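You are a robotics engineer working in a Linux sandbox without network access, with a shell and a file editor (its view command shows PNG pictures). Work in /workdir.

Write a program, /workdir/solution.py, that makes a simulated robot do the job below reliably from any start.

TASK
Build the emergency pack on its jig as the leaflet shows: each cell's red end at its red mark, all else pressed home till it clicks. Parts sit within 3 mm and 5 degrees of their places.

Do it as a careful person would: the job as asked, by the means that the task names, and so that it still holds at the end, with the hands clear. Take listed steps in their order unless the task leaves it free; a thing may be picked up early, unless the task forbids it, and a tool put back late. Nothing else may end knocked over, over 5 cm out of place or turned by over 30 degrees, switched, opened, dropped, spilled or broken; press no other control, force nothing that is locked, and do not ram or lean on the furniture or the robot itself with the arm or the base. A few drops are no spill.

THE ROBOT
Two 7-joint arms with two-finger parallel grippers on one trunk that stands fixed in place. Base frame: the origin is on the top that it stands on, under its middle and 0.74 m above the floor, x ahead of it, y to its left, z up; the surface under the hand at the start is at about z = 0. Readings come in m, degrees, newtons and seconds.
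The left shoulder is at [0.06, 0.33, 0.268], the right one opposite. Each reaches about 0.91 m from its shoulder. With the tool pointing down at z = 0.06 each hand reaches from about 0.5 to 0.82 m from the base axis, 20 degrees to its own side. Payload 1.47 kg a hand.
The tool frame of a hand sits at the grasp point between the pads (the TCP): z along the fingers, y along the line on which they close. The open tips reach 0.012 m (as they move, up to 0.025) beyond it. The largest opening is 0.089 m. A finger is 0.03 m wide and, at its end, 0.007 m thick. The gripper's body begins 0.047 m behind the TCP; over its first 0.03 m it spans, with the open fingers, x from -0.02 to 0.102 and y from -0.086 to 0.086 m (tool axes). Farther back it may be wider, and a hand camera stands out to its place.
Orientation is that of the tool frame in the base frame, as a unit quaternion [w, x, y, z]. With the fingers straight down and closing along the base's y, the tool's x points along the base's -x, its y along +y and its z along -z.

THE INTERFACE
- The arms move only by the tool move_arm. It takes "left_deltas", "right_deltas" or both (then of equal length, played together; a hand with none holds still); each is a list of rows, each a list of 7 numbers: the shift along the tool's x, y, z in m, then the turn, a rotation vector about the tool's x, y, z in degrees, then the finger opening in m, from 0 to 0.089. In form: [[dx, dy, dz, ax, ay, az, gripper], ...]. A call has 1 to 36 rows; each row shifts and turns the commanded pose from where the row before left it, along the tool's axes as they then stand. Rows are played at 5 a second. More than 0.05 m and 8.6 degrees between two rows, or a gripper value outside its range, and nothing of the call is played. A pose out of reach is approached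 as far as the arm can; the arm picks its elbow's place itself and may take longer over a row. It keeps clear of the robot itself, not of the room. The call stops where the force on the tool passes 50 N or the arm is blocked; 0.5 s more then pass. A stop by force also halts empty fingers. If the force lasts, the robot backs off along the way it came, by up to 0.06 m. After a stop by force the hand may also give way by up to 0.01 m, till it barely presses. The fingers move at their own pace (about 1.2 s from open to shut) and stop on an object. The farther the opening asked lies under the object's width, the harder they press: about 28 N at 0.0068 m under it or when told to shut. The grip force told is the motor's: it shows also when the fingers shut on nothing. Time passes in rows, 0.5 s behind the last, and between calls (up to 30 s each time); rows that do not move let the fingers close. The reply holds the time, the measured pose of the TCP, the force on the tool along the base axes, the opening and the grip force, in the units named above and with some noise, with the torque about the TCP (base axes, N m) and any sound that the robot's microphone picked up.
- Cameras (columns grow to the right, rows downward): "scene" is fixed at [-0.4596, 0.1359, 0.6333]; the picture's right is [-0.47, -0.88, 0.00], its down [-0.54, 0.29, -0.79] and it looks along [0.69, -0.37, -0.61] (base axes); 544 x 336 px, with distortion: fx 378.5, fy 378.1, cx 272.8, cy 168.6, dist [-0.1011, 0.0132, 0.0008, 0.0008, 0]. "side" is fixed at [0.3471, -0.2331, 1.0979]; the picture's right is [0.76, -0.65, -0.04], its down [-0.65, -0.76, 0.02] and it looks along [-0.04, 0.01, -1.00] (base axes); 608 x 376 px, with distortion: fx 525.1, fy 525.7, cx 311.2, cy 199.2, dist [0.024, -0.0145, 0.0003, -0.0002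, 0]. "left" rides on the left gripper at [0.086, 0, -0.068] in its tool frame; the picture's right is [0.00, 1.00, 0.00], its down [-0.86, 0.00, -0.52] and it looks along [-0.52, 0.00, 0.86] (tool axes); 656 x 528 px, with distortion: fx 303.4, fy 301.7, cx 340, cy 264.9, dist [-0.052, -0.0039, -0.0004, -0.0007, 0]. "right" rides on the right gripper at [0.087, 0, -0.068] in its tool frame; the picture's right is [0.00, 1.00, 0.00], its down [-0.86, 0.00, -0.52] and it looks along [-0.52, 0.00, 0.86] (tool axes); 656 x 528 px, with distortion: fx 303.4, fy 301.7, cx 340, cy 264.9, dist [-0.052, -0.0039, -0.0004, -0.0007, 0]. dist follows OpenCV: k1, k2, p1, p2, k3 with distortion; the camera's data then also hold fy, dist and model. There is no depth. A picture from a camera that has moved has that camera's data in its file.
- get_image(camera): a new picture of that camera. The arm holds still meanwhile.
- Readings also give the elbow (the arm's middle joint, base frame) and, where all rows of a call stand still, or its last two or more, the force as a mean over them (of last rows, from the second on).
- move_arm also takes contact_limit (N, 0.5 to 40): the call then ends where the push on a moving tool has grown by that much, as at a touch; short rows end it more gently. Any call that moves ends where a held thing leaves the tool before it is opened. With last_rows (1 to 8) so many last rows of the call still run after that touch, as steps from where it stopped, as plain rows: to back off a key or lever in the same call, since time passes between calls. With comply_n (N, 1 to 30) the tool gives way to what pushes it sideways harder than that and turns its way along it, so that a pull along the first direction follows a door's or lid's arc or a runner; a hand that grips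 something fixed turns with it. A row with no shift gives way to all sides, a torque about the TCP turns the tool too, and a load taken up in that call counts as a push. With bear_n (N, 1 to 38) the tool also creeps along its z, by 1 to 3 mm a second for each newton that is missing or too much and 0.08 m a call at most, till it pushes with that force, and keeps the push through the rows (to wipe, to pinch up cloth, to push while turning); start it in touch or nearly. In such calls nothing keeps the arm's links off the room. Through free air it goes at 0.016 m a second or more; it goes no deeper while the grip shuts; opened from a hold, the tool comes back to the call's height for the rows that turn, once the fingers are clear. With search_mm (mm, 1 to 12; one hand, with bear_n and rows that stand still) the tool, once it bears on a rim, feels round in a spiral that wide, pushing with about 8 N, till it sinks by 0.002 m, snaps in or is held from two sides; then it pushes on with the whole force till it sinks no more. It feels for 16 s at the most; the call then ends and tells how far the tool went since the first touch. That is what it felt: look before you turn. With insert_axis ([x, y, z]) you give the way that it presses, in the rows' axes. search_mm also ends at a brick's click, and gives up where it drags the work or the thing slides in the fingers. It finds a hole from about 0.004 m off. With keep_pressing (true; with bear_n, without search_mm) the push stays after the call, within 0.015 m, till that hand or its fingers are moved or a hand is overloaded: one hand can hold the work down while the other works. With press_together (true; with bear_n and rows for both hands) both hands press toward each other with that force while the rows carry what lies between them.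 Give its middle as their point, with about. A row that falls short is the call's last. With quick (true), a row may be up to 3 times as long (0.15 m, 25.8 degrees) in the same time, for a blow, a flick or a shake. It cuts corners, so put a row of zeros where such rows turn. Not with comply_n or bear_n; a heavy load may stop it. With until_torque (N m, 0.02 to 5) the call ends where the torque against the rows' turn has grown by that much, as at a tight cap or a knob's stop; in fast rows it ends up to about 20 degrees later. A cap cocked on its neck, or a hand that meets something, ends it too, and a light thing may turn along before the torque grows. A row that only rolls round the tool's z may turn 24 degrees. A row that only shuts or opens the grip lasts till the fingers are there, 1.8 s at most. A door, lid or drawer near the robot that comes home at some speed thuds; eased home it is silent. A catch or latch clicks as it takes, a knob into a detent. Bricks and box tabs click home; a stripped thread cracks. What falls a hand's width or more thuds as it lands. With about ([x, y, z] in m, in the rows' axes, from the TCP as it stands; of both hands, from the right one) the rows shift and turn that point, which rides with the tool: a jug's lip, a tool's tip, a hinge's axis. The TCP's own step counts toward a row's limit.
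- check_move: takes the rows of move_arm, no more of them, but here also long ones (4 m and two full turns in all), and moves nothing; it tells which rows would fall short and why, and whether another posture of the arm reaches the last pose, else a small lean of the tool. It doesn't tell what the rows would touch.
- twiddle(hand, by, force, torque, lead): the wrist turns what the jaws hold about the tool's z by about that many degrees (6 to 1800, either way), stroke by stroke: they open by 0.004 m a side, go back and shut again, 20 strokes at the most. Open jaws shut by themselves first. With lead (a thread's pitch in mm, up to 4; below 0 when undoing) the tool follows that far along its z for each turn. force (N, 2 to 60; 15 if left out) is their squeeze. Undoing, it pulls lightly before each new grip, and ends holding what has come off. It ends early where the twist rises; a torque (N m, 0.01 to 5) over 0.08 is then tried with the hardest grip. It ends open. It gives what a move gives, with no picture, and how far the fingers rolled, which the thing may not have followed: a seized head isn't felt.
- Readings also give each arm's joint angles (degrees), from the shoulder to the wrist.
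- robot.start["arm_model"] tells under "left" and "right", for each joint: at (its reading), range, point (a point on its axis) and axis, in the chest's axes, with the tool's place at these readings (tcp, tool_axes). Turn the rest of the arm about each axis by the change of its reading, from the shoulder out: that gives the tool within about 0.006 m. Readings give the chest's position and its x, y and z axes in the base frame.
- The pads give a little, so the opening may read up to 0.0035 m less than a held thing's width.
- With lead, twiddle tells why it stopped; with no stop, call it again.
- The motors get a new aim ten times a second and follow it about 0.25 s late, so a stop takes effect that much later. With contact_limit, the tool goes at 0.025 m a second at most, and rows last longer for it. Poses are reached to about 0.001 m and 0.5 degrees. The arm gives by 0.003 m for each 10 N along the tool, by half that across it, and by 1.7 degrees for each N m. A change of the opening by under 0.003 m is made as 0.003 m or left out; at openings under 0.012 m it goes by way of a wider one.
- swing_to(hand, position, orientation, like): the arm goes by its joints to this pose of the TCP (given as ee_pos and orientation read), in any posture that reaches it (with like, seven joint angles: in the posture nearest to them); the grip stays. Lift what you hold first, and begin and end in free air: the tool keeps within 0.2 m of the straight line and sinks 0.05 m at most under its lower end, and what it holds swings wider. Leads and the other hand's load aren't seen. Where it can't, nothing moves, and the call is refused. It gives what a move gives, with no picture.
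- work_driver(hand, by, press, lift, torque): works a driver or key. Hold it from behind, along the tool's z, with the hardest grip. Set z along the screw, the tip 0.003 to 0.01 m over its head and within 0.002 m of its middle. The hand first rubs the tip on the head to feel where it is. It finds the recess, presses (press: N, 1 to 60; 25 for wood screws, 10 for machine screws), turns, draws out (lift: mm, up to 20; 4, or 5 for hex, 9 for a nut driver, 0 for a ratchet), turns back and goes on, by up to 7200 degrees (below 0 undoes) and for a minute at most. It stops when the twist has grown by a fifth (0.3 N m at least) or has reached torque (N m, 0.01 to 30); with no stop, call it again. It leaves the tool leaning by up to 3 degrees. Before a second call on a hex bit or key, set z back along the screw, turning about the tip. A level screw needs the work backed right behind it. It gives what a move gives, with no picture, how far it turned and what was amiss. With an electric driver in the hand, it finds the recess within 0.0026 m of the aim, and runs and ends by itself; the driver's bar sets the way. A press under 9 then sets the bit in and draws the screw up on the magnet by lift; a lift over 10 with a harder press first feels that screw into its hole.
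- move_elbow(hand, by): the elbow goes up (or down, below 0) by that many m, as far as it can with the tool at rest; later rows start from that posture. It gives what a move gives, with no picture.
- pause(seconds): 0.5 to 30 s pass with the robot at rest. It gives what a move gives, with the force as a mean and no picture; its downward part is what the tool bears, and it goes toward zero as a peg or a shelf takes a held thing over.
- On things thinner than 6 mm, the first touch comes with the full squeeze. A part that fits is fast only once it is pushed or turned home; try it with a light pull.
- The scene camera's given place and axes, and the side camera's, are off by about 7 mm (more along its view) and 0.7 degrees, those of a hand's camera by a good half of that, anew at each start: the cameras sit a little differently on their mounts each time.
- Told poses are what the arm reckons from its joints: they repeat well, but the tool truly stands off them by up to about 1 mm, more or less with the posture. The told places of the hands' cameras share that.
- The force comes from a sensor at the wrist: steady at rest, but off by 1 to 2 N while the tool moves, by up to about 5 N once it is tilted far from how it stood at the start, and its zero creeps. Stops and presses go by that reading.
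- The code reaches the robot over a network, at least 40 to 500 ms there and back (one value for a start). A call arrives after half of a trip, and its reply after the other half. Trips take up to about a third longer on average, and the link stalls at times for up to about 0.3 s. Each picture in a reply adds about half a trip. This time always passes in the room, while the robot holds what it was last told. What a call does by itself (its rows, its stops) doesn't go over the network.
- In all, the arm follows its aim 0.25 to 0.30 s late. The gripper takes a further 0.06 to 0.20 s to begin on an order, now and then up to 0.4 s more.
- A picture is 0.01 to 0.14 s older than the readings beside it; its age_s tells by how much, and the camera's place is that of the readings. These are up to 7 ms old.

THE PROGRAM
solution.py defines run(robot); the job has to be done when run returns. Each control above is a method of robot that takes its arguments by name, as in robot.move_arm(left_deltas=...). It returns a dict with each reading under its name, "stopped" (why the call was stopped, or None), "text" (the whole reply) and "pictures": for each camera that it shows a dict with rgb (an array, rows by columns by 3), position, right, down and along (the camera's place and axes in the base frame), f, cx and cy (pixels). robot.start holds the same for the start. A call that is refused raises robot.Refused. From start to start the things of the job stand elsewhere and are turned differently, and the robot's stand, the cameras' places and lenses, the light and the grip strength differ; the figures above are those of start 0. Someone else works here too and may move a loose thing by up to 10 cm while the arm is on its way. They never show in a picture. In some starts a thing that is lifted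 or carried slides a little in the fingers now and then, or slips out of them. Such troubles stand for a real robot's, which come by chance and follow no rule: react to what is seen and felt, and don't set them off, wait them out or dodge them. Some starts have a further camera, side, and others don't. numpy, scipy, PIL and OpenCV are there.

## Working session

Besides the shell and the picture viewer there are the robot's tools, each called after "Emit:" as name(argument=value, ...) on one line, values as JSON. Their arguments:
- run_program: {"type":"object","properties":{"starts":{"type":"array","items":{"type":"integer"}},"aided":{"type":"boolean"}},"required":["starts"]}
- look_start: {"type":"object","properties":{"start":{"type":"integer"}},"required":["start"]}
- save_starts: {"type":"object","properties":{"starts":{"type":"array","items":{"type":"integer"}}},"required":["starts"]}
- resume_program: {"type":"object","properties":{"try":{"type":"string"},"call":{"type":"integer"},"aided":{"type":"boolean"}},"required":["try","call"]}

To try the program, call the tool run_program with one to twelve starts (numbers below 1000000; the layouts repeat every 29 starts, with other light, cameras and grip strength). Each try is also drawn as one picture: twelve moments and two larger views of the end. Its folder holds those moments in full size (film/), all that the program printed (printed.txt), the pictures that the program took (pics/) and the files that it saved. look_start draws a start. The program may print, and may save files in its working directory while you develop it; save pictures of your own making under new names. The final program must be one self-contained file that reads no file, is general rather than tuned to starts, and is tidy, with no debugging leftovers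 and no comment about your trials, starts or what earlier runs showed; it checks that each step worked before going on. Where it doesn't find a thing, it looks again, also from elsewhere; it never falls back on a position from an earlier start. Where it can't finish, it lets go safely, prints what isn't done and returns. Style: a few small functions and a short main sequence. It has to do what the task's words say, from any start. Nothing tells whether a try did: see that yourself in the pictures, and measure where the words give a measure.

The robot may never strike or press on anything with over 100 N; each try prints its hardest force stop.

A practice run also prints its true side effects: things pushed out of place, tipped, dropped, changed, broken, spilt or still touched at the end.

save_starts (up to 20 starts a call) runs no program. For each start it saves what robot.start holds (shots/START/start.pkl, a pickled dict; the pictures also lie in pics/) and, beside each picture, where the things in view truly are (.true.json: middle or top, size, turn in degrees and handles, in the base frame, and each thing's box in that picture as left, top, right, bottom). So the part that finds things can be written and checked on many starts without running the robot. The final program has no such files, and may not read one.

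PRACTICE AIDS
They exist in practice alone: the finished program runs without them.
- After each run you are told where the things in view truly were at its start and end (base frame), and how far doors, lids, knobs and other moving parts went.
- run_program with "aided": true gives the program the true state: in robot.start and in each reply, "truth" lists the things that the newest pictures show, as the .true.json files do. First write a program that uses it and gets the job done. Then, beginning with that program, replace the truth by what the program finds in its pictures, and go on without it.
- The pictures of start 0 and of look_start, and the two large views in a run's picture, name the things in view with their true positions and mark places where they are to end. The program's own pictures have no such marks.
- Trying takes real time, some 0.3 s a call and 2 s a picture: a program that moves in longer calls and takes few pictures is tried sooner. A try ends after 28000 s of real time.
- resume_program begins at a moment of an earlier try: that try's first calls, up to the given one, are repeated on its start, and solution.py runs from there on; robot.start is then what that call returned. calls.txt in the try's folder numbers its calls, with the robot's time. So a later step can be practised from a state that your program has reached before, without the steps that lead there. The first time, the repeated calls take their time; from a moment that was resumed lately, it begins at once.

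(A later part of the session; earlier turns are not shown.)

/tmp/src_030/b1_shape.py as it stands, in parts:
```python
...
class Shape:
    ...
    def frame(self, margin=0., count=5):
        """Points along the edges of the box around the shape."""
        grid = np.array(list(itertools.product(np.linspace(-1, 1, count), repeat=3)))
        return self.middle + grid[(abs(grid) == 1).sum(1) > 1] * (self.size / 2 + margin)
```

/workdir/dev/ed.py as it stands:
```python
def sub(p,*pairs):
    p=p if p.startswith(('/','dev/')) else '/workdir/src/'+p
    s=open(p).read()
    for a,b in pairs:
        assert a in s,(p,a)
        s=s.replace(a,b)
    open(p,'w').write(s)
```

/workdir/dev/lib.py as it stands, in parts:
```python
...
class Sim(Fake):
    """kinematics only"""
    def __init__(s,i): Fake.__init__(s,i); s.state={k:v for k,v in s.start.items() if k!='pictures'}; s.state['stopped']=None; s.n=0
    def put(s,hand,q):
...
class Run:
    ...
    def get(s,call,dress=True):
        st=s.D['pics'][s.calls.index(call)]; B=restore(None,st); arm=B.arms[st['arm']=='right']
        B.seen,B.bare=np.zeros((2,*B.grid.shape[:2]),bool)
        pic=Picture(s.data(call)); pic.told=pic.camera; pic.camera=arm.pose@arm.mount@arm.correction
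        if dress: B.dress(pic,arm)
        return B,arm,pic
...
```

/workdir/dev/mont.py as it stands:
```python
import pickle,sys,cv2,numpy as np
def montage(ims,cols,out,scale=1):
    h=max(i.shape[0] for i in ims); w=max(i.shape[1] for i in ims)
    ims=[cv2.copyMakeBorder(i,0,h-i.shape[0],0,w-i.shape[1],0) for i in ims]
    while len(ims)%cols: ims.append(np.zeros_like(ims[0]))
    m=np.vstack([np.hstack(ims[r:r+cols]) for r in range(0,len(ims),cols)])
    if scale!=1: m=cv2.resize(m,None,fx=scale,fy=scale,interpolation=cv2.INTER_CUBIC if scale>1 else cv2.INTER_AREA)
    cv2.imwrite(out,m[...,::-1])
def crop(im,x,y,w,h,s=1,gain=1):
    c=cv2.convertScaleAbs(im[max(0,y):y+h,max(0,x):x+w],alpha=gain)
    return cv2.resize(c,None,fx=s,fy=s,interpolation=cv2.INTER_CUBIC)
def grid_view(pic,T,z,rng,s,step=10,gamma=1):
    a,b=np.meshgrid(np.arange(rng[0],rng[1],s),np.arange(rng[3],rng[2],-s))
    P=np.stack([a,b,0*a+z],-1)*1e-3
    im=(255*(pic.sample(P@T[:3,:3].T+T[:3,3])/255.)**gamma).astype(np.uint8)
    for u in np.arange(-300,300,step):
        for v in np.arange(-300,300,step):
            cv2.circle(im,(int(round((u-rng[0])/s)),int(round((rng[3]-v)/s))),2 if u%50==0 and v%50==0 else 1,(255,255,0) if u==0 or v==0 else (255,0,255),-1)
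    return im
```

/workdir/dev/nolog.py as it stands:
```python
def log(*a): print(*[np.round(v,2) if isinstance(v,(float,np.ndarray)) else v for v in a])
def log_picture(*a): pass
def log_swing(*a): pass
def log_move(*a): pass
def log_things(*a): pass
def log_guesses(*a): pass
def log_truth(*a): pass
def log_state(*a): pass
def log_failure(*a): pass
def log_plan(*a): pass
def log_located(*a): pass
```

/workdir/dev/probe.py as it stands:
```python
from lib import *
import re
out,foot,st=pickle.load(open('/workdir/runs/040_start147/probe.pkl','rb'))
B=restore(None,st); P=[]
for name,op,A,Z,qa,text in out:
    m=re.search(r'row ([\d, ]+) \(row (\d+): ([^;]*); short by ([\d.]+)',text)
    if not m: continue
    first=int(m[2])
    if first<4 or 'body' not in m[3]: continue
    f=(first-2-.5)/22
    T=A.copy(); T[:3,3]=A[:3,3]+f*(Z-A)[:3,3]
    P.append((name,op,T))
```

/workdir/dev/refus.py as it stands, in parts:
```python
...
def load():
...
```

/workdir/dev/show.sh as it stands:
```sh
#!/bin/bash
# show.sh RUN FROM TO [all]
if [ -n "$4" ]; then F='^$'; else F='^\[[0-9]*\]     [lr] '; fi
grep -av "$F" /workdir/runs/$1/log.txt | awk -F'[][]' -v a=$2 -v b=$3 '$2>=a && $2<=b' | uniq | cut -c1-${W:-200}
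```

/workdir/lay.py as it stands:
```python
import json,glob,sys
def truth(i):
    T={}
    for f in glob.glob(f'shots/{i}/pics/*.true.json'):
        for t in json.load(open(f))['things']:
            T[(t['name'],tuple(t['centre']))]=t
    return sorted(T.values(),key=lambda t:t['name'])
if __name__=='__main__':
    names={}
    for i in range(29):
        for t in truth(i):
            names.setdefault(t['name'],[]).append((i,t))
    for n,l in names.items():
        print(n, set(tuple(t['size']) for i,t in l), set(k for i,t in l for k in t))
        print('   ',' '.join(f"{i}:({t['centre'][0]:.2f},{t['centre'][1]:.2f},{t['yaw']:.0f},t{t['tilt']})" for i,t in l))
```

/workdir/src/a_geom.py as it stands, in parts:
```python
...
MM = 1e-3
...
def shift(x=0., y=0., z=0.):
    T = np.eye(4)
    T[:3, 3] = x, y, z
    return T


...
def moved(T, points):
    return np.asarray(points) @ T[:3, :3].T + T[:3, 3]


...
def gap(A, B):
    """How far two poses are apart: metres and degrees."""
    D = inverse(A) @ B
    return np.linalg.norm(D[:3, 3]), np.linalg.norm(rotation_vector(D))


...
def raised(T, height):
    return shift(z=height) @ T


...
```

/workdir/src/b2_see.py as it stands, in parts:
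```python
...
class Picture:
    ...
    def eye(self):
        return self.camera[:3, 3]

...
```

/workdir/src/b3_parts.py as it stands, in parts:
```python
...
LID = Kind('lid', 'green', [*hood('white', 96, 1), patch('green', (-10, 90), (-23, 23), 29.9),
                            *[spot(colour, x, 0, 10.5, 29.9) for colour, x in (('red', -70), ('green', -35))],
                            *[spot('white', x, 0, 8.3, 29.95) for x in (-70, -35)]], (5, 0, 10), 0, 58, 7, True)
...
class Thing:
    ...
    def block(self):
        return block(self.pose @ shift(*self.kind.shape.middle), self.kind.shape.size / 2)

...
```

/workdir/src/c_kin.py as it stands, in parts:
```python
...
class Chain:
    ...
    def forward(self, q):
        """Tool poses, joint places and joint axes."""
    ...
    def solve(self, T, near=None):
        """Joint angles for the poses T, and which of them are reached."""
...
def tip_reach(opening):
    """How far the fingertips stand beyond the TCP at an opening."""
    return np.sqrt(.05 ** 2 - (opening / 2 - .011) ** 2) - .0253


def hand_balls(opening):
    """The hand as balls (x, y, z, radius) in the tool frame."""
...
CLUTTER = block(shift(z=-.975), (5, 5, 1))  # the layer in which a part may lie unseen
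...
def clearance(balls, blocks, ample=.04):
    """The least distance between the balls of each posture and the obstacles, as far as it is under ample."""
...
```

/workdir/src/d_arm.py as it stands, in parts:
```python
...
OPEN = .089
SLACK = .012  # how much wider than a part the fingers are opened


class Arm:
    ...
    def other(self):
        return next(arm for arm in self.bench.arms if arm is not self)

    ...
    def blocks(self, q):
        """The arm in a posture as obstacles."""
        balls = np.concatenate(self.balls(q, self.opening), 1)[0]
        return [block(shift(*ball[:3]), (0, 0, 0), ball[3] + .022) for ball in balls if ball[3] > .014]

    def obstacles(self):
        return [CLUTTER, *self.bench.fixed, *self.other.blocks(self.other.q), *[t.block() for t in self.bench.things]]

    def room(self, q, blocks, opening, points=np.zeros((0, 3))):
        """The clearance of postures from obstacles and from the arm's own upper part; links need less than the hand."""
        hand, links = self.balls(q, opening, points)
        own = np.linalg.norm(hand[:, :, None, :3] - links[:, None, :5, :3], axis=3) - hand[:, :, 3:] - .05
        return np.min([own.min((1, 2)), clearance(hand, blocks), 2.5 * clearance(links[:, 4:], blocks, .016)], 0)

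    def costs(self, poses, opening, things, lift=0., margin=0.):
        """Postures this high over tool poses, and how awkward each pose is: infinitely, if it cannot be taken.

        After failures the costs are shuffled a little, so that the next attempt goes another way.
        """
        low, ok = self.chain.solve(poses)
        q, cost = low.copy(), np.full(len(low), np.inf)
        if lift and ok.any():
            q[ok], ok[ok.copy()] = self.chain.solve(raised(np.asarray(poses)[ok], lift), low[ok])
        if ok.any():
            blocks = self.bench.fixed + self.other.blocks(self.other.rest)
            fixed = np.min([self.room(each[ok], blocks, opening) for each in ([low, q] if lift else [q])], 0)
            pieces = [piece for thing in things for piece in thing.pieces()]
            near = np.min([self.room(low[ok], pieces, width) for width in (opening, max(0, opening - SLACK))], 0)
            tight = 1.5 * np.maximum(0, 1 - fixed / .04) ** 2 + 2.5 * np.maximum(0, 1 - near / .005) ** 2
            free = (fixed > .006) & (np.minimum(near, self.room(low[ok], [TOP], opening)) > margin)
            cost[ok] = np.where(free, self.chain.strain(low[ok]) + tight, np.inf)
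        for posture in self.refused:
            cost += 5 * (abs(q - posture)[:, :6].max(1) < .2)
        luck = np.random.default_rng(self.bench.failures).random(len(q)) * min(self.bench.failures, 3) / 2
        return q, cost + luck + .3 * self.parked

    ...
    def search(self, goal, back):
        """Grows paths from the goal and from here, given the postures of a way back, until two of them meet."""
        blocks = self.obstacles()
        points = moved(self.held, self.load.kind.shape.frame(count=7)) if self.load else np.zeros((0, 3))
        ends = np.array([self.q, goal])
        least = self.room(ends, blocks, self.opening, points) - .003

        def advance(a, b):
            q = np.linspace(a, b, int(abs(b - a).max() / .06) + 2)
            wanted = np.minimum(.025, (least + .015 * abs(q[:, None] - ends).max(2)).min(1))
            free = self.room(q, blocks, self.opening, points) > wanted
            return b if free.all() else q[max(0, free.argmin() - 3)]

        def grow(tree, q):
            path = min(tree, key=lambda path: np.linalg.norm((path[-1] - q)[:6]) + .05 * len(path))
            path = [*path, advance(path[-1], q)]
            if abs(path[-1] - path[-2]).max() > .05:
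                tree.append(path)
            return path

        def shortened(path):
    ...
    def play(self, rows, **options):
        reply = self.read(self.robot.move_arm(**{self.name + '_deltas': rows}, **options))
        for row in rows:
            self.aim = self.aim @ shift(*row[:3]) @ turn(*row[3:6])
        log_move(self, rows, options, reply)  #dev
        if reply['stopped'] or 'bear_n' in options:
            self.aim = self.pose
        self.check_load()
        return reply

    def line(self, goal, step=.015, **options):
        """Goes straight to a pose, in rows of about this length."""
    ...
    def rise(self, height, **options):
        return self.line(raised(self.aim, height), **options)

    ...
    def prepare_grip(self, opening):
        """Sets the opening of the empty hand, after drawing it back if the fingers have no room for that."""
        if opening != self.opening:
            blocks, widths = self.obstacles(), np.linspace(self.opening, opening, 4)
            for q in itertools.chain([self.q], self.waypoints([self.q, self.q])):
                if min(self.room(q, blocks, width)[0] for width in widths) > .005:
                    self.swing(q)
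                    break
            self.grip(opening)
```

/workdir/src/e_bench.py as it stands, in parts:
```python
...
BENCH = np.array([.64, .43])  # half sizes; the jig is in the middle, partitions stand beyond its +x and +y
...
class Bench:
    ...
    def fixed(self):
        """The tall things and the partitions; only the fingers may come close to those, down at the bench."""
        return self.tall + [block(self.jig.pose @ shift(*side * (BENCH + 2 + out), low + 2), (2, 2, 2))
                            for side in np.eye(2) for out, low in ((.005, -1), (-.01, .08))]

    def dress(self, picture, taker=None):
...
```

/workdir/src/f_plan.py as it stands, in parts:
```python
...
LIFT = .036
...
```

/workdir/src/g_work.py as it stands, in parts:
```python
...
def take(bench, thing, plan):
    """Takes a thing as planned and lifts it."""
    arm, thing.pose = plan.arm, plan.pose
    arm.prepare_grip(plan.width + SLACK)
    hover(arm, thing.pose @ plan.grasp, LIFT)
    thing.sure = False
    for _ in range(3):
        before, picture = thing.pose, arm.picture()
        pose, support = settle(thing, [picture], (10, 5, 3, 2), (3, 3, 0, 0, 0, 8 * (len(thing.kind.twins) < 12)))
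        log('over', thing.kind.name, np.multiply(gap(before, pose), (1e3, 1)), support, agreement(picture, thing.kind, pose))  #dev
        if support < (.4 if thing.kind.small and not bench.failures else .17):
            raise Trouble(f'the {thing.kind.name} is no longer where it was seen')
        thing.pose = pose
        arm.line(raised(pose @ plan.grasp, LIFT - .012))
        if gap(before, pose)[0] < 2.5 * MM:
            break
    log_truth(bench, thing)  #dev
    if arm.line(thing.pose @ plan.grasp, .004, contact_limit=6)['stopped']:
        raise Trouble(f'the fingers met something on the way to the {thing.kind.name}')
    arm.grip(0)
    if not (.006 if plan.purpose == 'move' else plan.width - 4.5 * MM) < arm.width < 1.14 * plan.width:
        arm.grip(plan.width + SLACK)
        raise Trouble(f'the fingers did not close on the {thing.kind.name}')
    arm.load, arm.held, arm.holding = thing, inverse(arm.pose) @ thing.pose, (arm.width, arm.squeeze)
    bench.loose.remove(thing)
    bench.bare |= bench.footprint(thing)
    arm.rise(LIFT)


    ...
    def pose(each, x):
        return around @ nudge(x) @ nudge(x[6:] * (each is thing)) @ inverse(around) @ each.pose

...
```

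View /workdir/view/a.png

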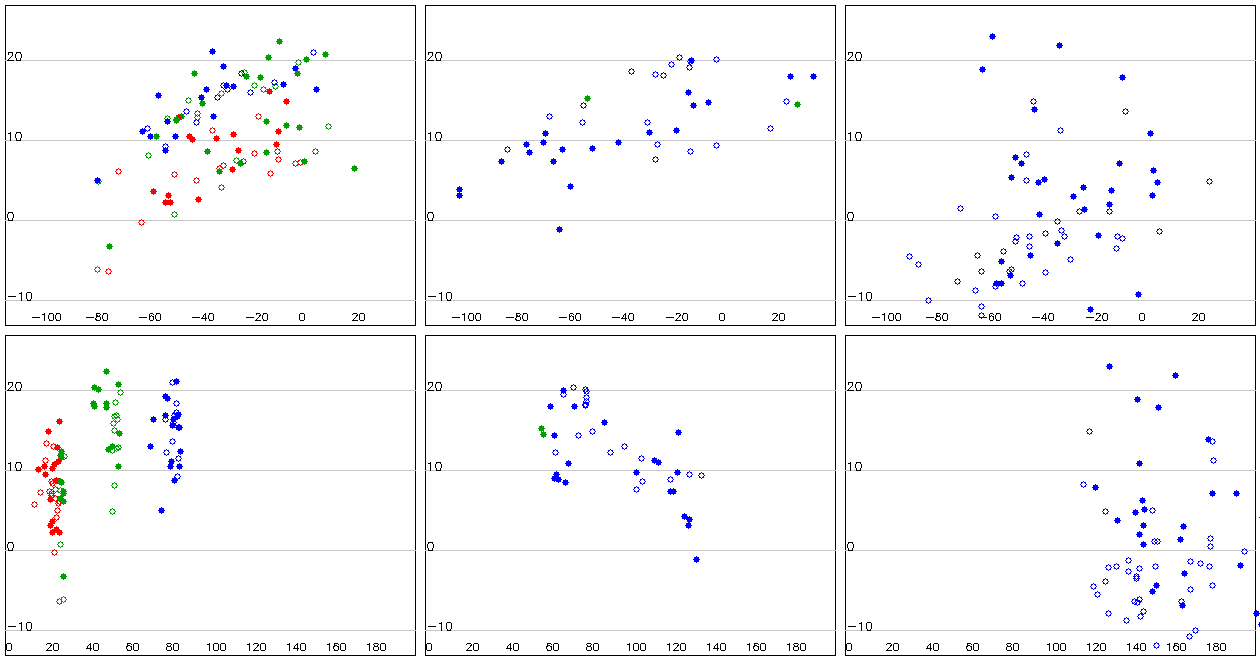

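```bash
cd /workdir; ./r <<'E'
from probe import *
from scipy.optimize import least_squares
T=np.array([p[2] for p in P]); op=np.array([p[1] for p in P]); half=op/2*1e3; tip=tip_reach(op)*1e3
Tm=T.copy(); Tm[:,:3,3]=(T[:,:3,3]-foot)*1e3
def balls(x):
    o=np.ones(len(T))
    b=[]
    for s in (-1,1):
        b+=[(0*o,s*(half+x[0]),tip-x[1],x[2]*o),(0*o,s*(x[3]+x[4]*half),x[5]-.55*half,x[6]*o)]
    b+=[(x[7]*o,0*o,x[8]*o,x[9]*o)]
    b=np.array(b).transpose(2,0,1)
    return np.einsum('nij,nkj->nki',Tm[:,:3,:3],b[...,:3])+Tm[:,None,:3,3], b[...,3]
def seg(c,a,b):
    t=np.clip((c-a)@(b-a)/((b-a)@(b-a)),0,1); return np.linalg.norm(c-a-t[...,None]*(b-a),axis=-1)
def res(x,full=False):
    c,r=balls(x)
    d=seg(c,x[10:13],x[13:16])-r-x[16]
    d2=np.linalg.norm(c[...,:2],axis=2)-r-x[17]
    if full: return np.c_[d,d2].argmin(1)
    return np.minimum(d,d2).min(1)
for x1 in ([10,0,60,-40,0,60,80,60],[10,0,60,0,0,100,80,60]):
    x0=np.array([4,10,15,41,.72,-42,20,95,-81,25,*x1],float)
    f=least_squares(lambda x:np.r_[res(x),(x-x0)*.02],x0,loss='soft_l1',f_scale=2)
    r=res(f.x); print(f.x.round(1),np.percentile(r,[1,5,25,50,75,95,99]).round(1)); w=res(f.x,True)
    for k in range(10):
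        if (w==k).any(): print(k,(w==k).sum(),np.percentile(r[w==k],[0,10,50,90,100]).round(1))
# with my own hand balls against one ball
def res2(x):
    out=[]
    for name,o,T in P:
        hb=hand_balls(o); out.append((np.linalg.norm(moved(T,hb[:,:3])-foot-x[:3]*MM,axis=1)-hb[:,3]).min()/MM-x[3])
    return np.array(out)
fing=np.isin(w,(0,2))
f=least_squares(lambda x:res2(x)[fing],[15,0,60,70.],loss='soft_l1'); r=res2(f.x); print(f.x.round(1))
for k in ((0,2),(1,3),(4,),(9,)): print(k,np.percentile(r[np.isin(w,k)],[0,10,50,90,100]).round(1) if np.isin(w,k).any() else '')
E
```

```text
[ -0.6  15.9  10.   42.8   0.6 -43.4   6.3  95.7 -95.8  32.6  16.7  -0.4  63.2 -40.    0.   60.   77.3  51.7] [-5.8 -4.5 -2.   0.1  1.7  7.4 19.9]
0 112 [-5.4 -3.2  0.2  2.9 13.8]
1 15 [-2.8 -1.2  0.   1.1  1.5]
2 27 [-6.1 -3.1  0.5  3.5 12.9]
3 8 [-1.  -0.9 -0.1  2.   2.8]
4 8 [-4.8 -3.   0.2  7.6 20.4]
9 41 [-8.6 -4.6 -0.1  8.6 22.9]
[ -0.1  15.6  17.1  40.2  -5.9 -46.2  17.4  90.6 -89.8  18.4  17.7  -0.6  61.7   4.7   7.3 153.   68.7  64.2] [-6.  -4.5 -1.8 -0.   1.8  6.3 21.2]
0 107 [-5.4 -3.   0.3  3.1  7.4]
1 9 [-5.8 -5.7  0.3  2.5  3.1]
2 27 [-5.8 -2.9 -0.1  2.8 10.8]
3 14 [-6.  -2.3 -0.1  1.4  2.2]
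4 38 [-7.7 -3.8 -0.3 10.  26.5]
5 1 [-4. -4. -4. -4. -4.]
7 1 [-3.2 -3.2 -3.2 -3.2 -3.2]
8 2 [4.1 4.2 4.4 4.7 4.8]
9 12 [-5.8 -2.4 -0.3  8.7 11.3]
[19.2 -2.  61.2 65.1]
(0, 2) [-6.9 -2.9 -0.1  3.4  7.6]
(1, 3) [-4.6 -1.1  0.5  4.  18.2]
(4,) [ 2.3  5.7 15.4 30.4 39. ]
(9,) [-2.9 -1.1 13.7 28.8 32.9]
```

```bash
cd /workdir; grep -a "STATE\|FAILURE" runs/039_start153/log.txt | tail -12; grep -a "lid(" runs/039_start153/log.txt | cut -c1-200 | head
```

```text
[217] FAILURE 1 the green terminal is no longer where it was seen
[277] STATE 5 orange terminal t 458.6 cpu 38.41
[325] STATE 6 cord grip t 533.2 cpu 41.13
[378] STATE 7 cord grip t 613.9 cpu 44.21
[432] STATE 8 cell t 696.4 cpu 47.22
[460] STATE 9 cell t 739.7 cpu 49.91
[488] STATE 10 cell t 789.6 cpu 52.47
[499] FAILURE 2 the fingers met something on the way to the cell
[542] STATE 11 lid t 870.7 cpu 58.07
[654] FAILURE 3 no lid was found
[749] FAILURE 4 no lid was found
[881] FAILURE 5 no lid was found
[29] things cell(186,-368,0.74) lid(309,-342,0.71) cell(192,-272,0.69) cell(190,-320,0.61)
[29] things lid(309,-342,0.75)
```

View /workdir/runs/039_start153/film.png

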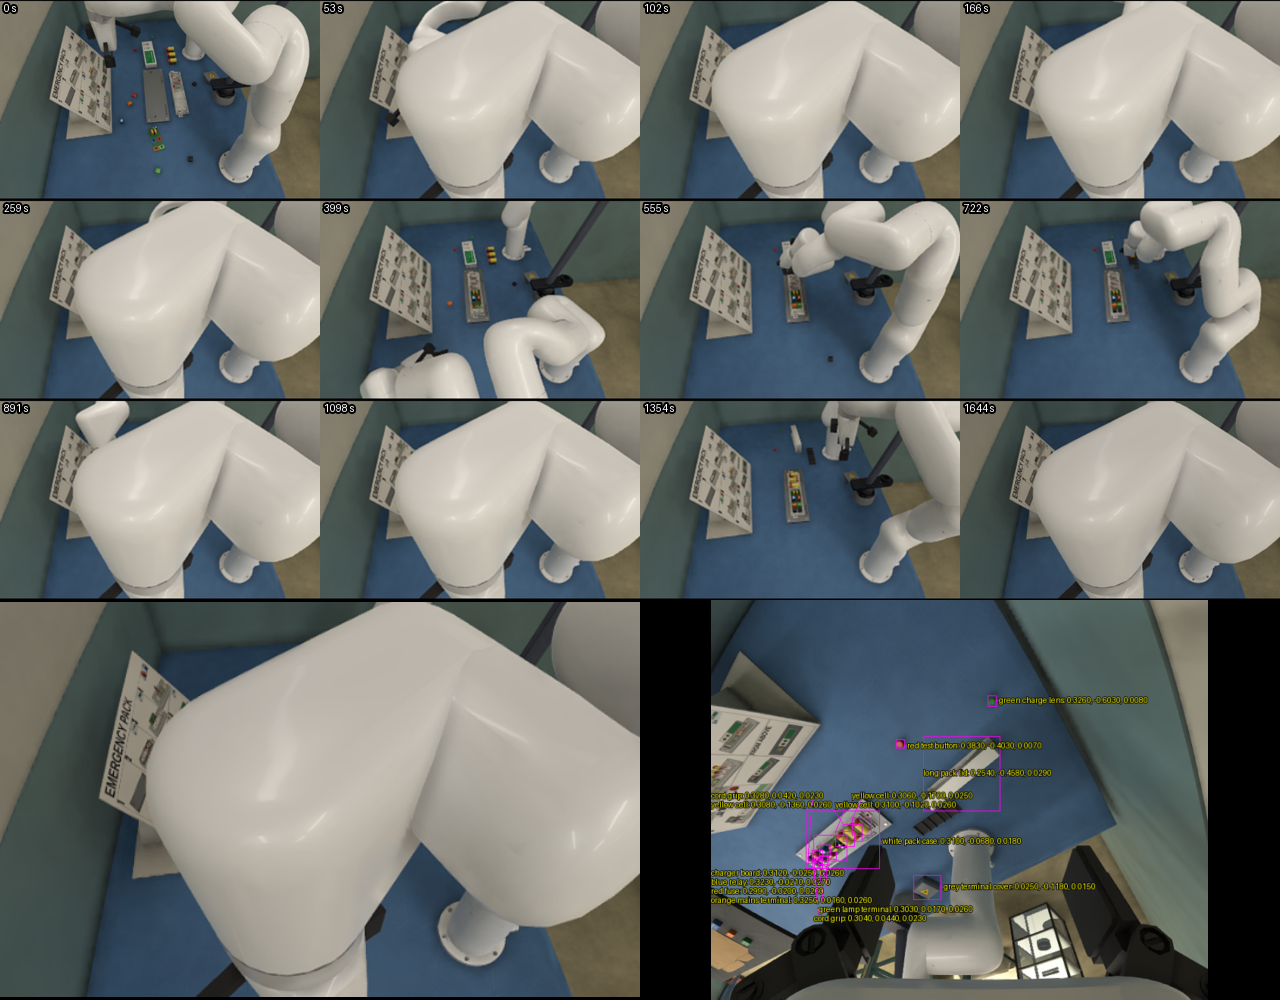

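```bash
cd /workdir; W=220 dev/show.sh 039_start153 432 492 | grep -av "press\|home\|parent\|touch\|aim\|sits"; W=260 dev/show.sh 039_start153 493 520 all | head -50; sed -n 460,500p runs/039_start153/calls.txt | tr '\n' ';'
```

```text
[432] STATE 8 cell t 696.4 cpu 47.22
[439] things cell(190,-272,0.91) cell(188,-320,0.89)
[439] plan cell seat left 1.41 at [ 190.47 -271.9    14.95] pitch -30.0 
[444] over cell [0.93 1.46] 0.73 [0.83]
[445] truth yellow cell [0.65 0.8  0.05] yaw -93.0 -94.06 tilt 9
[451] hold [ 0.21 -0.31  0.43] [ 0.   -0.   -0.21] 0.74
[457] hold [ 0.02 -0.01 -0.02] [-0.   -0.   -0.11] 0.74
[457] engaged [ 0.14  0.6  -0.16]
[460] truth yellow cell [0.85 0.34 0.8 ] yaw -92.0 -92.61 tilt 21
[460] STATE 9 cell t 739.7 cpu 49.91
[465] things cell(188,-320,0.93) cell(186,-368,0.93)
[465] plan cell seat left 3.37 at [ 188.15 -319.76   14.95] pitch -42.0 
[470] over cell [1.08 1.03] 0.6 [0.69]
[471] truth yellow cell [0.46 0.8  0.05] yaw -93.0 -93.65 tilt 9
[478] hold [ 0.03 -0.76  0.44] [-0.    0.    0.07] 0.77
[484] hold [-0.18 -0.03 -0.12] [-0.    0.   -0.04] 0.55
[484] engaged [0.61 2.26 0.49]
[488] truth yellow cell [0.45 0.55 0.8 ] yaw 88.0 87.39 tilt 22
[488] STATE 10 cell t 789.6 cpu 52.47
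[492] things cell(186,-368,0.91)
[492] plan cell seat right 3.23 at [ 185.77 -367.8    14.95] pitch -42.0 
[495]     r 1 [0. 0. 0.]  z 414.42 e [-0.3 -0.2 -0.1] F [ 0.3 -0.1 -0.6] w 54.7 0.1 
[497] over cell [2.3  1.47] 0.59 [0.53]
[498]     r 1 [ 6.1  -0.38 10.77]  z 56.78 e [ 0.  -0.4  0.1] F [ 0.2  0.2 -0.7] w 54.7 0.1 
[498] truth yellow cell [ 0.94 -2.5   0.05] yaw -93.0 -91.15 tilt 9
[499]     r 7 [16.06  0.   17.84] {'contact_limit': 6} z 42.17 e [-6.2 -0.2 -6.9] F [-0.2  0.1  0.2] w 54.7 0.0 stopped in row 6 (right hand): touch
[499] FAILURE 2 the fingers met something on the way to the cell
[500]     r 4 [-38.6   -0.17 -43.06] {'contact_limit': 15} z 100.62 e [-0.2  0.2 -0.6] F [ 0.2  0.1 -0.2] w 54.7 0.0 
[504] things cell(186,-368,0.90)
[504] plan cell move right 2.07 at [ 185.86 -367.77   14.95] pitch -30.0 [ 192.83 -126.83   -0.05]
[507]     r 1 [0. 0. 0.]  z 414.22 e [-0.1 -0.3  0.1] F [ 0.2  0.3 -0.4] w 34.8 0.0 
[509] over cell [1.33 5.83] 0.22 [0.06]
[510]     r 2 [ 5.58 -1.73 10.79]  z 65.32 e [-0.6  0.1 -0.1] F [ 0.3 -0.1 -0.7] w 34.8 0.2 
[510] truth yellow cell [ 1.29 -1.56  0.05] yaw -93.0 -86.81 tilt 9
[511]     r 7 [12.   -0.   20.78] {'contact_limit': 6} z 40.81 e [-0.   0.   0.2] F [ 0.5  0.3 -0.7] w 34.8 0.1 
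[512]     r 1 [0. 0. 0.]  z 41.41 e [-0.2  1.4 -0.3] F [-0.4 -7.   0.8] w 23.6 27.8 
[513]     r 3 [-18.     0.   -31.18]  z 77.23 e [-0.5 -0.4  0. ] F [ 0.2  0.1 -1.3] w 23.1 27.7 
[515]     r 9 [16.27 -0.07 28.88] {'contact_limit': 6} z 40.82 e [ 0.2 -0.2 -0. ] F [ 0.7  0.1 -1.3] w 23.1 28.2 
[516]     r 8 [ 2.51 -0.02  4.33] {'contact_limit': 4} z 37.12 e [-0.6 -0.2 -1. ] F [ 0.4  0.2 -0.4] w 23.1 28.3 stopped in row 8 (right hand): touch
[517]     r 1 [0. 0. 0.]  z 37.12 e [-0.1 -0.   0. ] F [ 0.3  0.2 -0.8] w 32.8 0.1 
[518]     r 3 [-18.08   0.12 -31.13]  z 73.45 e [-0.3  0.4 -0.2] F [ 0.3  0.2 -0.9] w 32.8 0.1 
[519]     r 2 [-13.34   0.09 -22.96] {'contact_limit': 15} z 100.06 e [ 0.3 -0.5 -0.6] F [ 0.4  0.1 -1. ] w 32.8 0.0 
[520]     r 1 [0. 0. 0.]  z 99.86 e [ 0.4 -0.5 -0.4] F [ 0.2 -0.1 -0.8] w 88.7 0.2 
460 739.8 s get_image;461 741.4 s move_arm;462 742.9 s move_arm;463 744.2 s swing_to;464 750.9 s swing_to;465 751.0 s get_image;466 752.3 s swing_to;467 753.6 s move_arm;468 760.1 s swing_to;469 762.3 s swing_to;470 762.3 s get_image;471 763.5 s move_arm;472 765.2 s move_arm;473 766.9 s move_arm;474 768.1 s move_arm;475 769.7 s swing_to;476 772.2 s swing_to;477 774.6 s swing_to;478 774.6 s get_image;479 775.8 s move_arm;480 777.7 s move_arm;481 781.8 s move_arm;482 784.0 s move_arm;483 786.1 s move_arm;484 786.2 s get_image;485 787.7 s move_arm;486 788.5 s move_arm;487 789.6 s move_arm;488 789.7 s get_image;489 791.1 s move_arm;490 792.6 s move_arm;491 794.1 s swing_to;492 794.2 s get_image;493 796.4 s swing_to;494 798.9 s swing_to;495 801.0 s move_arm;496 803.0 s swing_to;497 803.1 s get_image;498 804.0 s move_arm;499 805.8 s move_arm;500 808.7 s move_arm;
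```

```bash
cd /workdir; ./r <<'E'
from lib import *
R=Run(39,153); cs=[c for c in R.calls if 430<c<550]; print(cs)
ims=[]
for c in (460,465,488,492,497,504,509,[c for c in cs if c>520][0],[c for c in cs if c>520][1],[c for c in cs if c>520][2],542,cs[-1]):
    B,arm,pic=R.get(c,False); im=cv2.resize(pic.rgb.clip(0,255).astype(np.uint8),None,fx=.5,fy=.5); cv2.putText(im,f'{c}{arm.name[0]}',(5,20),0,.7,(255,255,0),2); ims.append(im)
montage(ims,4,'/workdir/view/a.png')
E
sed -n 500,548p runs/039_start153/calls.txt | tr '\n' ';'; grep -a "SWING\|REFUSED" runs/039_start153/log.txt
```

```text
[439, 444, 451, 457, 460, 465, 470, 478, 484, 488, 492, 497, 504, 509, 522, 526, 532, 538, 542, 546, 548]
500 808.7 s move_arm;501 810.8 s swing_to;502 812.5 s swing_to;503 814.9 s swing_to;504 815.0 s get_image;505 819.6 s swing_to;506 821.2 s swing_to;507 822.4 s move_arm;508 824.5 s swing_to;509 824.6 s get_image;510 825.7 s move_arm;511 827.7 s move_arm;512 829.1 s move_arm;513 830.2 s move_arm;514 832.1 s swing_to;515 834.5 s move_arm;516 837.0 s move_arm;517 838.3 s move_arm;518 839.5 s move_arm;519 841.1 s move_arm;520 842.9 s move_arm;521 844.0 s swing_to;522 844.0 s get_image;523 845.8 s move_arm;524 846.9 s swing_to;525 848.6 s swing_to;526 848.7 s get_image;527 849.7 s move_arm;528 851.6 s move_arm;529 853.5 s move_arm;530 854.7 s move_arm;531 856.1 s swing_to;532 856.1 s get_image;533 857.2 s move_arm;534 859.2 s move_arm;535 863.1 s move_arm;536 865.3 s move_arm;537 867.4 s move_arm;538 867.5 s get_image;539 868.8 s move_arm;540 869.6 s move_arm;541 870.7 s move_arm;542 870.8 s get_image;543 872.2 s move_arm;544 873.7 s move_arm;545 874.9 s swing_to;546 875.0 s get_image;547 876.3 s swing_to;548 876.4 s get_image;[11] SWING left [-21.97   0.31  22.33  -0.19  -0.67   0.78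   0.49] None
[339] REFUSED it found no way there; nothing moved [ 52.3 -15.   -0.3 125.   -0.1  70.1 -41.5] [ 45.    28.84  15.25 157.52 -28.63 -64.82 -10.07]
[666] SWING left [ 20.22   0.09 -20.44   0.09   0.89   0.07  -0.97] None
```

View /workdir/view/a.png

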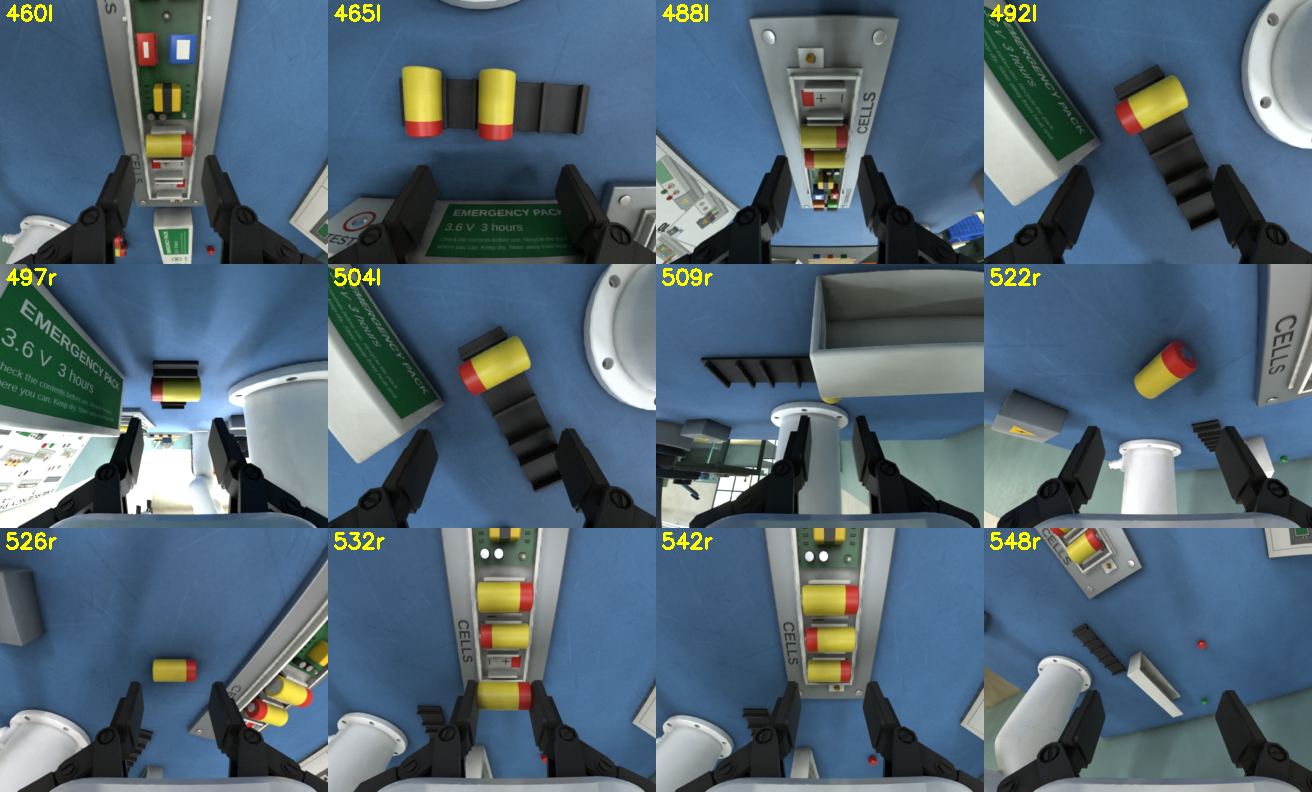

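```bash
cd /workdir; ./r <<'E'
from lib import *
R=Run(39,153)
for c in (439,465,492,497,504,509):
    B,arm,pic=R.get(c,False); print(c,[(t.kind.name,(t.middle*1e3).round().tolist()) for t in B.loose])
    if c==497:
        T=arm.pose.copy(); T[2,3]=.04217; hb=hand_balls(.0547); P=moved(T,hb[:,:3]); print('lowest',np.sort(P[:,2]-hb[:,3])[:3], 'cam',P[-3]-hb[-3,3]*np.array([0,0,1]))
        balls=np.c_[P,hb[:,3]][None]
        print([(t.kind.name,clearance(balls,[t.block()])) for t in B.loose],clearance(balls,B.stand))
print(np.degrees(arm.trail[-4:]).round(), np.degrees(arm.q).round())
q=np.linspace(arm.trail[-1],arm.q,21)
lid=[t for t in B.loose if t.kind is LID]
print((arm.room(q,[t.block() for t in lid],arm.opening)*1e3).round())
print((arm.chain.forward(q)[0][:,:3,3]*1e3).round()[::2])
E
```

```text
439 [('lid', [309.0, -342.0, 15.0]), ('button', [382.0, -403.0, 7.0]), ('cover', [25.0, -118.0, 15.0]), ('cell', [185.0, -367.0, 15.0]), ('cell', [188.0, -319.0, 15.0]), ('lens', [272.0, -504.0, 7.0]), ('cord grip', [185.0, -254.0, 6.0]), ('button', [223.0, -294.0, 8.0])]
465 [('lid', [309.0, -342.0, 15.0]), ('button', [382.0, -403.0, 7.0]), ('cover', [25.0, -118.0, 15.0]), ('cell', [185.0, -367.0, 15.0]), ('lens', [272.0, -504.0, 7.0]), ('cord grip', [185.0, -254.0, 6.0])]
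492 [('lid', [309.0, -342.0, 15.0]), ('button', [382.0, -403.0, 7.0]), ('cover', [25.0, -118.0, 15.0]), ('lens', [272.0, -504.0, 7.0]), ('cord grip', [185.0, -254.0, 6.0])]
497 [('lid', [309.0, -342.0, 15.0]), ('button', [382.0, -403.0, 7.0]), ('cover', [25.0, -118.0, 15.0]), ('lens', [272.0, -504.0, 7.0]), ('cord grip', [185.0, -254.0, 6.0]), ('cell', [186.0, -368.0, 15.0])]
lowest [0.01574841 0.01576085 0.01586553] cam [ 0.17887166 -0.50884593  0.01904481]
[('lid', array([0.04])), ('button', array([0.04])), ('cover', array([0.04])), ('lens', array([0.04])), ('cord grip', array([0.04])), ('cell', array([0.00589008]))] [0.02872394]
504 [('lid', [309.0, -342.0, 15.0]), ('button', [382.0, -403.0, 7.0]), ('cover', [25.0, -118.0, 15.0]), ('lens', [272.0, -504.0, 7.0]), ('cord grip', [185.0, -254.0, 6.0])]
509 [('lid', [309.0, -342.0, 15.0]), ('button', [382.0, -403.0, 7.0]), ('cover', [25.0, -118.0, 15.0]), ('lens', [272.0, -504.0, 7.0]), ('cord grip', [185.0, -254.0, 6.0]), ('cell', [186.0, -368.0, 15.0])]
[[-38. -22.  -1. 108.  -0.  94.   0.]
 [-56. -26.  -4. 168.  20.  76.  21.]
 [-42. -22.   2. 108.   1.  94.  -1.]
 [-42. -22.   2. 108.   1.  94.  -1.]] [-11. -25.   0. 168.  -4.  67.  -5.]
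[40. 40. 40. 40. 40. 40. 40. 40. 40. 40. 40. 40. 40. 40. 40. 40. 40. 40. 40. 40. 40.]
[[ 329. -556.  414.]
 [ 334. -539.  376.]
 [ 335. -521.  338.]
 [ 333. -501.  301.]
 [ 325. -481.  264.]
 [ 314. -459.  228.]
 [ 297. -438.  194.]
 [ 277. -418.  161.]
 [ 251. -399.  130.]
 [ 222. -382.  102.]
 [ 189. -368.   76.]]
```

```bash
cd /workdir; ./r <<'E'
from lib import *
R=Run(39,153)
for c in (465,470,492,497,504,509):
    B,arm,pic=R.get(c,False); a=B.arms[0]
    print(c,np.degrees(a.trail[-3:]).round(1).tolist(), np.degrees(a.q).round(1), np.degrees(a.rest).round())
lid=[t for t in B.loose if t.kind is LID]
q=np.linspace(a.trail[-1],a.q,21)
print((a.room(q,[t.block() for t in lid],a.opening)*1e3).round())
print((a.room(q,B.fixed+B.arms[1].blocks(B.arms[1].rest),a.opening)*1e3).round())
print((a.chain.forward(q)[0][:,:3,3]*1e3).round()[::2])
E
```

```text
465 [[66.0, 15.1, -6.4, 120.5, 2.7, 44.6, 144.9], [66.0, 15.2, -6.4, 120.5, 2.7, 44.6, 144.9], [65.7, 5.8, -6.0, 111.5, 0.9, 62.8, 146.3]] [  66.6   63.8    3.3   51.9   16.1   72.5 -117.8] [-25. -22.   0. 108.   0.  94.   0.]
470 [[66.6, 63.8, 3.3, 51.9, 16.1, 72.5, -117.8], [66.1, 59.8, 3.9, 51.0, 15.4, 77.0, -116.3], [59.2, -12.1, 2.8, 131.1, 0.7, 61.0, 144.8]] [ 50.1  38.5  30.1 119.    8.9 -13.1 145.9] [-25. -22.   0. 108.   0.  94.   0.]
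492 [[55.1, 25.7, 16.8, 108.8, 2.2, 34.2, 56.5], [64.1, 27.3, 0.3, 100.6, -6.4, 62.3, -24.8], [64.2, 27.3, 0.2, 100.6, -6.4, 62.3, -24.8]] [ 71.6  44.7   2.7  90.8  23.3  33.1 -64.9] [-25. -22.   0. 108.   0.  94.   0.]
497 [[64.1, 27.3, 0.3, 100.6, -6.4, 62.3, -24.8], [64.2, 27.3, 0.2, 100.6, -6.4, 62.3, -24.8], [71.6, 44.7, 2.7, 90.8, 23.3, 33.1, -64.9]] [-23.8 -22.2  -0.7 108.1  -0.3  93.8   0.5] [-25. -22.   0. 108.   0.  94.   0.]
504 [[64.2, 27.3, 0.2, 100.6, -6.4, 62.3, -24.8], [71.6, 44.7, 2.7, 90.8, 23.3, 33.1, -64.9], [-23.8, -22.2, -0.7, 108.1, -0.3, 93.8, 0.5]] [ 71.4  44.    3.   91.9  23.7  32.2 -65.5] [-25. -22.   0. 108.   0.  94.   0.]
509 [[71.6, 44.7, 2.7, 90.8, 23.3, 33.1, -64.9], [-23.8, -22.2, -0.7, 108.1, -0.3, 93.8, 0.5], [71.4, 44.0, 3.0, 91.9, 23.7, 32.2, -65.5]] [-24.  -22.   -0.7 107.9  -0.3  94.    0.3] [-25. -22.   0. 108.   0.  94.   0.]
[14.  9. 37. 40. 40. 40. 40. 40. 40. 40. 40. 40. 40. 40. 40. 40. 40. 40. 40. 40. 40.]
[30. 40. 40. 40. 40. 40. 40. 40. 39. 34. 34. 40. 40. 40. 40. 40. 40. 40. 40. 40. 40.]
[[ 214. -318.   30.]
 [ 312. -275.   81.]
 [ 399. -212.  130.]
 [ 470. -131.  177.]
 [ 521.  -39.  221.]
 [ 550.   62.  262.]
 [ 556.  164.  300.]
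 [ 540.  261.  334.]
 [ 502.  349.  365.]
 [ 447.  423.  392.]
 [ 379.  478.  415.]]
```

```bash
cd /workdir; ./r <<'E'
from ed import *
sub('d_arm.py',
("""        return [CLUTTER, *self.bench.fixed, *self.other.blocks(self.other.q), *[t.block() for t in self.bench.things]]
""","""        \"\"\"What a moving arm has to keep clear of, in groups.\"\"\"
        return [CLUTTER], [thing.block() for thing in self.bench.things], self.bench.fixed + self.other.blocks(self.other.q)
"""),
("""            q[ok], ok[ok.copy()] = self.chain.solve(raised(np.asarray(poses)[ok], lift), low[ok])
""","""            q[ok], ok[ok.copy()] = self.chain.solve([self.bench.over(T, lift) for T in np.asarray(poses)[ok]], low[ok])
"""),
("""        blocks = self.obstacles()
        points = moved(self.held, self.load.kind.shape.frame(count=7)) if self.load else np.zeros((0, 3))
        ends = np.array([self.q, goal])
        least = self.room(ends, blocks, self.opening, points) - .003

        def advance(a, b):
            q = np.linspace(a, b, int(abs(b - a).max() / .06) + 2)
            wanted = np.minimum(.025, (least + .015 * abs(q[:, None] - ends).max(2)).min(1))
            free = self.room(q, blocks, self.opening, points) > wanted
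            return b if free.all() else q[max(0, free.argmin() - 3)]
""","""        ends, groups = np.array([self.q, goal]), self.obstacles()
        points = moved(self.held, self.load.kind.shape.frame(count=7)) if self.load else np.zeros((0, 3))
        least = self.rooms(ends, groups, self.opening, points)[:, None] - .003

        def advance(a, b):
            q = np.linspace(a, b, int(abs(b - a).max() / .025) + 2)
            wanted = np.minimum(.025, (least + GROWTH * abs(q[:, None] - ends).max(2)).min(2))
            free = (self.rooms(q, groups, self.opening, points) > wanted).all(0)
            return b if free.all() else q[max(0, free.argmin() - 6)]
"""),
("""    def room(self, q, blocks, opening, points=np.zeros((0, 3))):
        \"\"\"The clearance of postures from obstacles and from the arm's own upper part; links need less than the hand.\"\"\"
        hand, links = self.balls(q, opening, points)
        own = np.linalg.norm(hand[:, :, None, :3] - links[:, None, :5, :3], axis=3) - hand[:, :, 3:] - .05
        return np.min([own.min((1, 2)), clearance(hand, blocks), 2.5 * clearance(links[:, 4:], blocks, .016)], 0)
""","""    def rooms(self, q, groups, opening, points=np.zeros((0, 3))):
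        \"\"\"The clearance of postures from each group of obstacles and from the upper arm; links need less than the hand.\"\"\"
        hand, links = self.balls(q, opening, points)
        own = (np.linalg.norm(hand[:, :, None, :3] - links[:, None, :5, :3], axis=3) - hand[:, :, 3:] - .05).min((1, 2))
        return np.min([(own, clearance(hand, blocks), 2.5 * clearance(links[:, 4:], blocks, .016)) for blocks in groups], 1)

    def room(self, q, blocks, opening):
        return self.rooms(q, [blocks], opening)[0]
"""),
("""SLACK = .012  # how much wider than a part the fingers are opened
""","""SLACK = .012  # how much wider than a part the fingers are opened
GROWTH = np.reshape([.03, .04, .015], (3, 1, 1))  # the clearance gained per radian from a swing's ends, by group
"""),
("""        if reply['stopped'] or 'bear_n' in options:""","""        if reply['stopped'] or 'bear_n' in options or 'out of reach' in reply['text']:"""),
("""        return self.line(raised(self.aim, height), **options)""","""        return self.line(self.bench.over(self.aim, height), **options)"""),
("""            blocks, widths = self.obstacles(), np.linspace(self.opening, opening, 4)""","""            groups, widths = self.obstacles(), np.linspace(self.opening, opening, 4)"""),
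("""min(self.room(q, blocks, width)[0] for width in widths)""","""min(self.rooms(q, groups, width).min() for width in widths)"""))
sub('e_bench.py',
("""        \"\"\"The tall things and the partitions; only the fingers may come close to those, down at the bench.\"\"\"
        return self.tall + [block(self.jig.pose @ shift(*side * (BENCH + 2 + out), low + 2), (2, 2, 2))
                            for side in np.eye(2) for out, low in ((.005, -1), (-.01, .08))]
""","""        \"\"\"The tall things, the berth that the robot keeps round the feet of its arms, and the partitions.\"\"\"
        berths = [block(shift(*arm.chain.foot) @ shift(.019, 0, .061), (0, 0, 0), .065) for arm in self.arms]
        return self.tall + berths + [block(self.jig.pose @ shift(*side * (BENCH + 2 + out), low + 2), (2, 2, 2))
                                     for side in np.eye(2) for out, low in ((.005, -1), (-.01, .08))]

    def over(self, tool, height):
        \"\"\"The pose from which a tool pose is approached: above it and, close to the foot of an arm, drawn back too.\"\"\"
        outward = min((moved(tool, (0, 0, .02))[:2] - arm.chain.foot for arm in self.arms), key=np.linalg.norm)
        along = np.array([-tool[1, 1], tool[0, 1]]) * (np.linalg.norm(outward) < .115)
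        return shift(*along * np.sign(along @ outward) * abs(height) / 2, height) @ tool
"""))
sub('g_work.py',
("""        arm.line(raised(pose @ plan.grasp, LIFT - .012))""","""        arm.line(bench.over(pose @ plan.grasp, LIFT - .012))"""),
("""    if arm.line(thing.pose @ plan.grasp, .004, contact_limit=6)['stopped']:
        raise""","""    tool = thing.pose @ plan.grasp
    if arm.line(tool, .004, contact_limit=6)['stopped'] or gap(arm.pose, tool)[0] > 4 * MM:
        raise"""))
E
cat dev/plantest.py
```

```text
import sys
from lib import *
Arm.picture=lambda self:None
def test(i,seed=0,verbose=False):
    B=true_bench(i,np.random.default_rng(seed) if seed else None); out=[]; t0=time.process_time()
    for st in STEPS:
        B.failures=0; seat=B.parent(st).pose@st.seat; s=st.kind.name[:4]+':'
        thing=next((t for t in B.loose if t.kind is st.kind),None)
        if thing is None:
            B.seated.append(Thing(st.kind,seat)); continue
        for n in range(5):
            stage='look'
            try:
                for a in B.arms:
                    if a.load: a.load=None
                B.close_look(thing)
                stage='plan'; plan=choose_plan(B,thing,seat); arm=plan.arm
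                stage='take'; arm.other.park(); arm.grip(plan.width+SLACK); thing.pose=plan.pose; hover(arm,thing.pose@plan.grasp,LIFT)
                arm.opening=0.; arm.load,arm.held,arm.holding=thing,inverse(plan.grasp),(0,0); B.loose.remove(thing); B.bare|=B.footprint(thing)
                try:
                    if plan.goal is None:
                        stage='seat'; top=max(moved(t.pose,t.kind.shape.corners)[:,2].max() for t in (B.jig,*B.seated))
                        hover(arm,seat@plan.grasp,top+.012-seat[2,3]); arm.load=None; thing.pose=seat; B.seated.append(thing); s+=f'S{arm.name[0]}{plan.cost:.0f}'; break
                    stage='put'; hover(arm,plan.goal@plan.grasp,LIFT)
                except Trouble:
                    B.loose.append(thing); raise
                arm.load=None; B.loose.append(thing); g=plan.goal
                tip=plan.purpose=='tip'
                if tip:
                    T=g@plan.grasp@turn(y=90+(TIP_TO-TIP_FROM))@inverse(plan.grasp); T=resting(thing.kind.shape,T)[0]
                    thing.pose=shift(*moved(g,thing.kind.shape.middle)[:2])@T
                else: thing.pose=g
                s+=('T' if tip else 'M')+arm.name[0]+('' if tip else f'({np.degrees(np.arcsin((g@plan.grasp)[2,0])):.0f})')
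            except Trouble as e:
                B.failures+=1; s+=f'[{stage}]'
                if verbose: print(st.kind.name,stage,e,thing.middle.round(3))
        else:
            s+='FAIL'; B.loose.remove(thing); thing.pose=seat; B.seated.append(thing)
        out.append(s)
    print(i,' '.join(o for o in out if verbose or '[' in o or 'M' in o or o[-1] not in '012'),'swings',B.robot.n,'cpu',round(time.process_time()-t0),flush=True)
if __name__=='__main__':
    for i in sys.argv[2:]: test(int(i),int(sys.argv[1]))
```

```bash
cd /workdir; sed -i "s/s.state\['stopped'\]=None; s.n=0/s.state['stopped']=None; s.state['text']=''; s.n=0/" dev/lib.py; (OMP_NUM_THREADS=1 python3 dev/plantest.py 1 27 12 14 2 6 > /tmp/a.txt 2>&1 &  OMP_NUM_THREADS=1 python3 dev/plantest.py 1 8 13 3 0 16 23 > /tmp/b.txt 2>&1; wait); cat /tmp/a.txt /tmp/b.txt
```

```text
27 fuse:Ml(-20)TrSr0 gree:Mr(-30)TrSr0 cord:Ml(-40)TrSr0 swings 154 cpu 19
12 gree:Ml(-10)TlSl1 oran:Ml(-40)TlSl0 cord:Ml(-30)TlSr1 cord:Mr(-20)TrSr0 cove:Sl3 swings 158 cpu 29
14 rela:Ml(-20)Sl0 oran:Ml(-10)TlSl0 cord:Ml(-40)TlSl0 swings 143 cpu 18
2 fuse:Mr(-20)TrSr0 cord:Mr(-30)TrSr0 swings 139 cpu 18
6 rela:Ml(-40)Sl0 oran:Ml(-10)TlSl0 swings 138 cpu 17
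8 cord:Mr(-10)TrSr0 cell:Ml(-20)Sl0 cell:Mr(-30)Sr0 cove:Ml(-0)Sl0 swings 168 cpu 38
13 gree:Mr(-20)TrSr0 cord:Mr(-20)TrSr0 cell:Ml(-20)Sl0 cove:Ml(-20)Sl0 swings 167 cpu 48
3 rela:Ml(-10)Sl0 cord:Ml(-30)TlSl0 cord:Ml(-0)TlSl0 swings 143 cpu 21
0 case:Sr4 fuse:Mr(-20)TrSr0 gree:Mr(-20)TrSr0 oran:Mr(-0)TrSr0 cord:Ml(-0)TrSr0 swings 156 cpu 28
16 cord:Mr(-0)TrSr0 lens:Ml(-30)Sl0 swings 137 cpu 19
23 gree:Mr(-0)TrSr0 cord:Mr(-10)TrSr0 cord:Mr(10)TrSr0 swings 142 cpu 17
```

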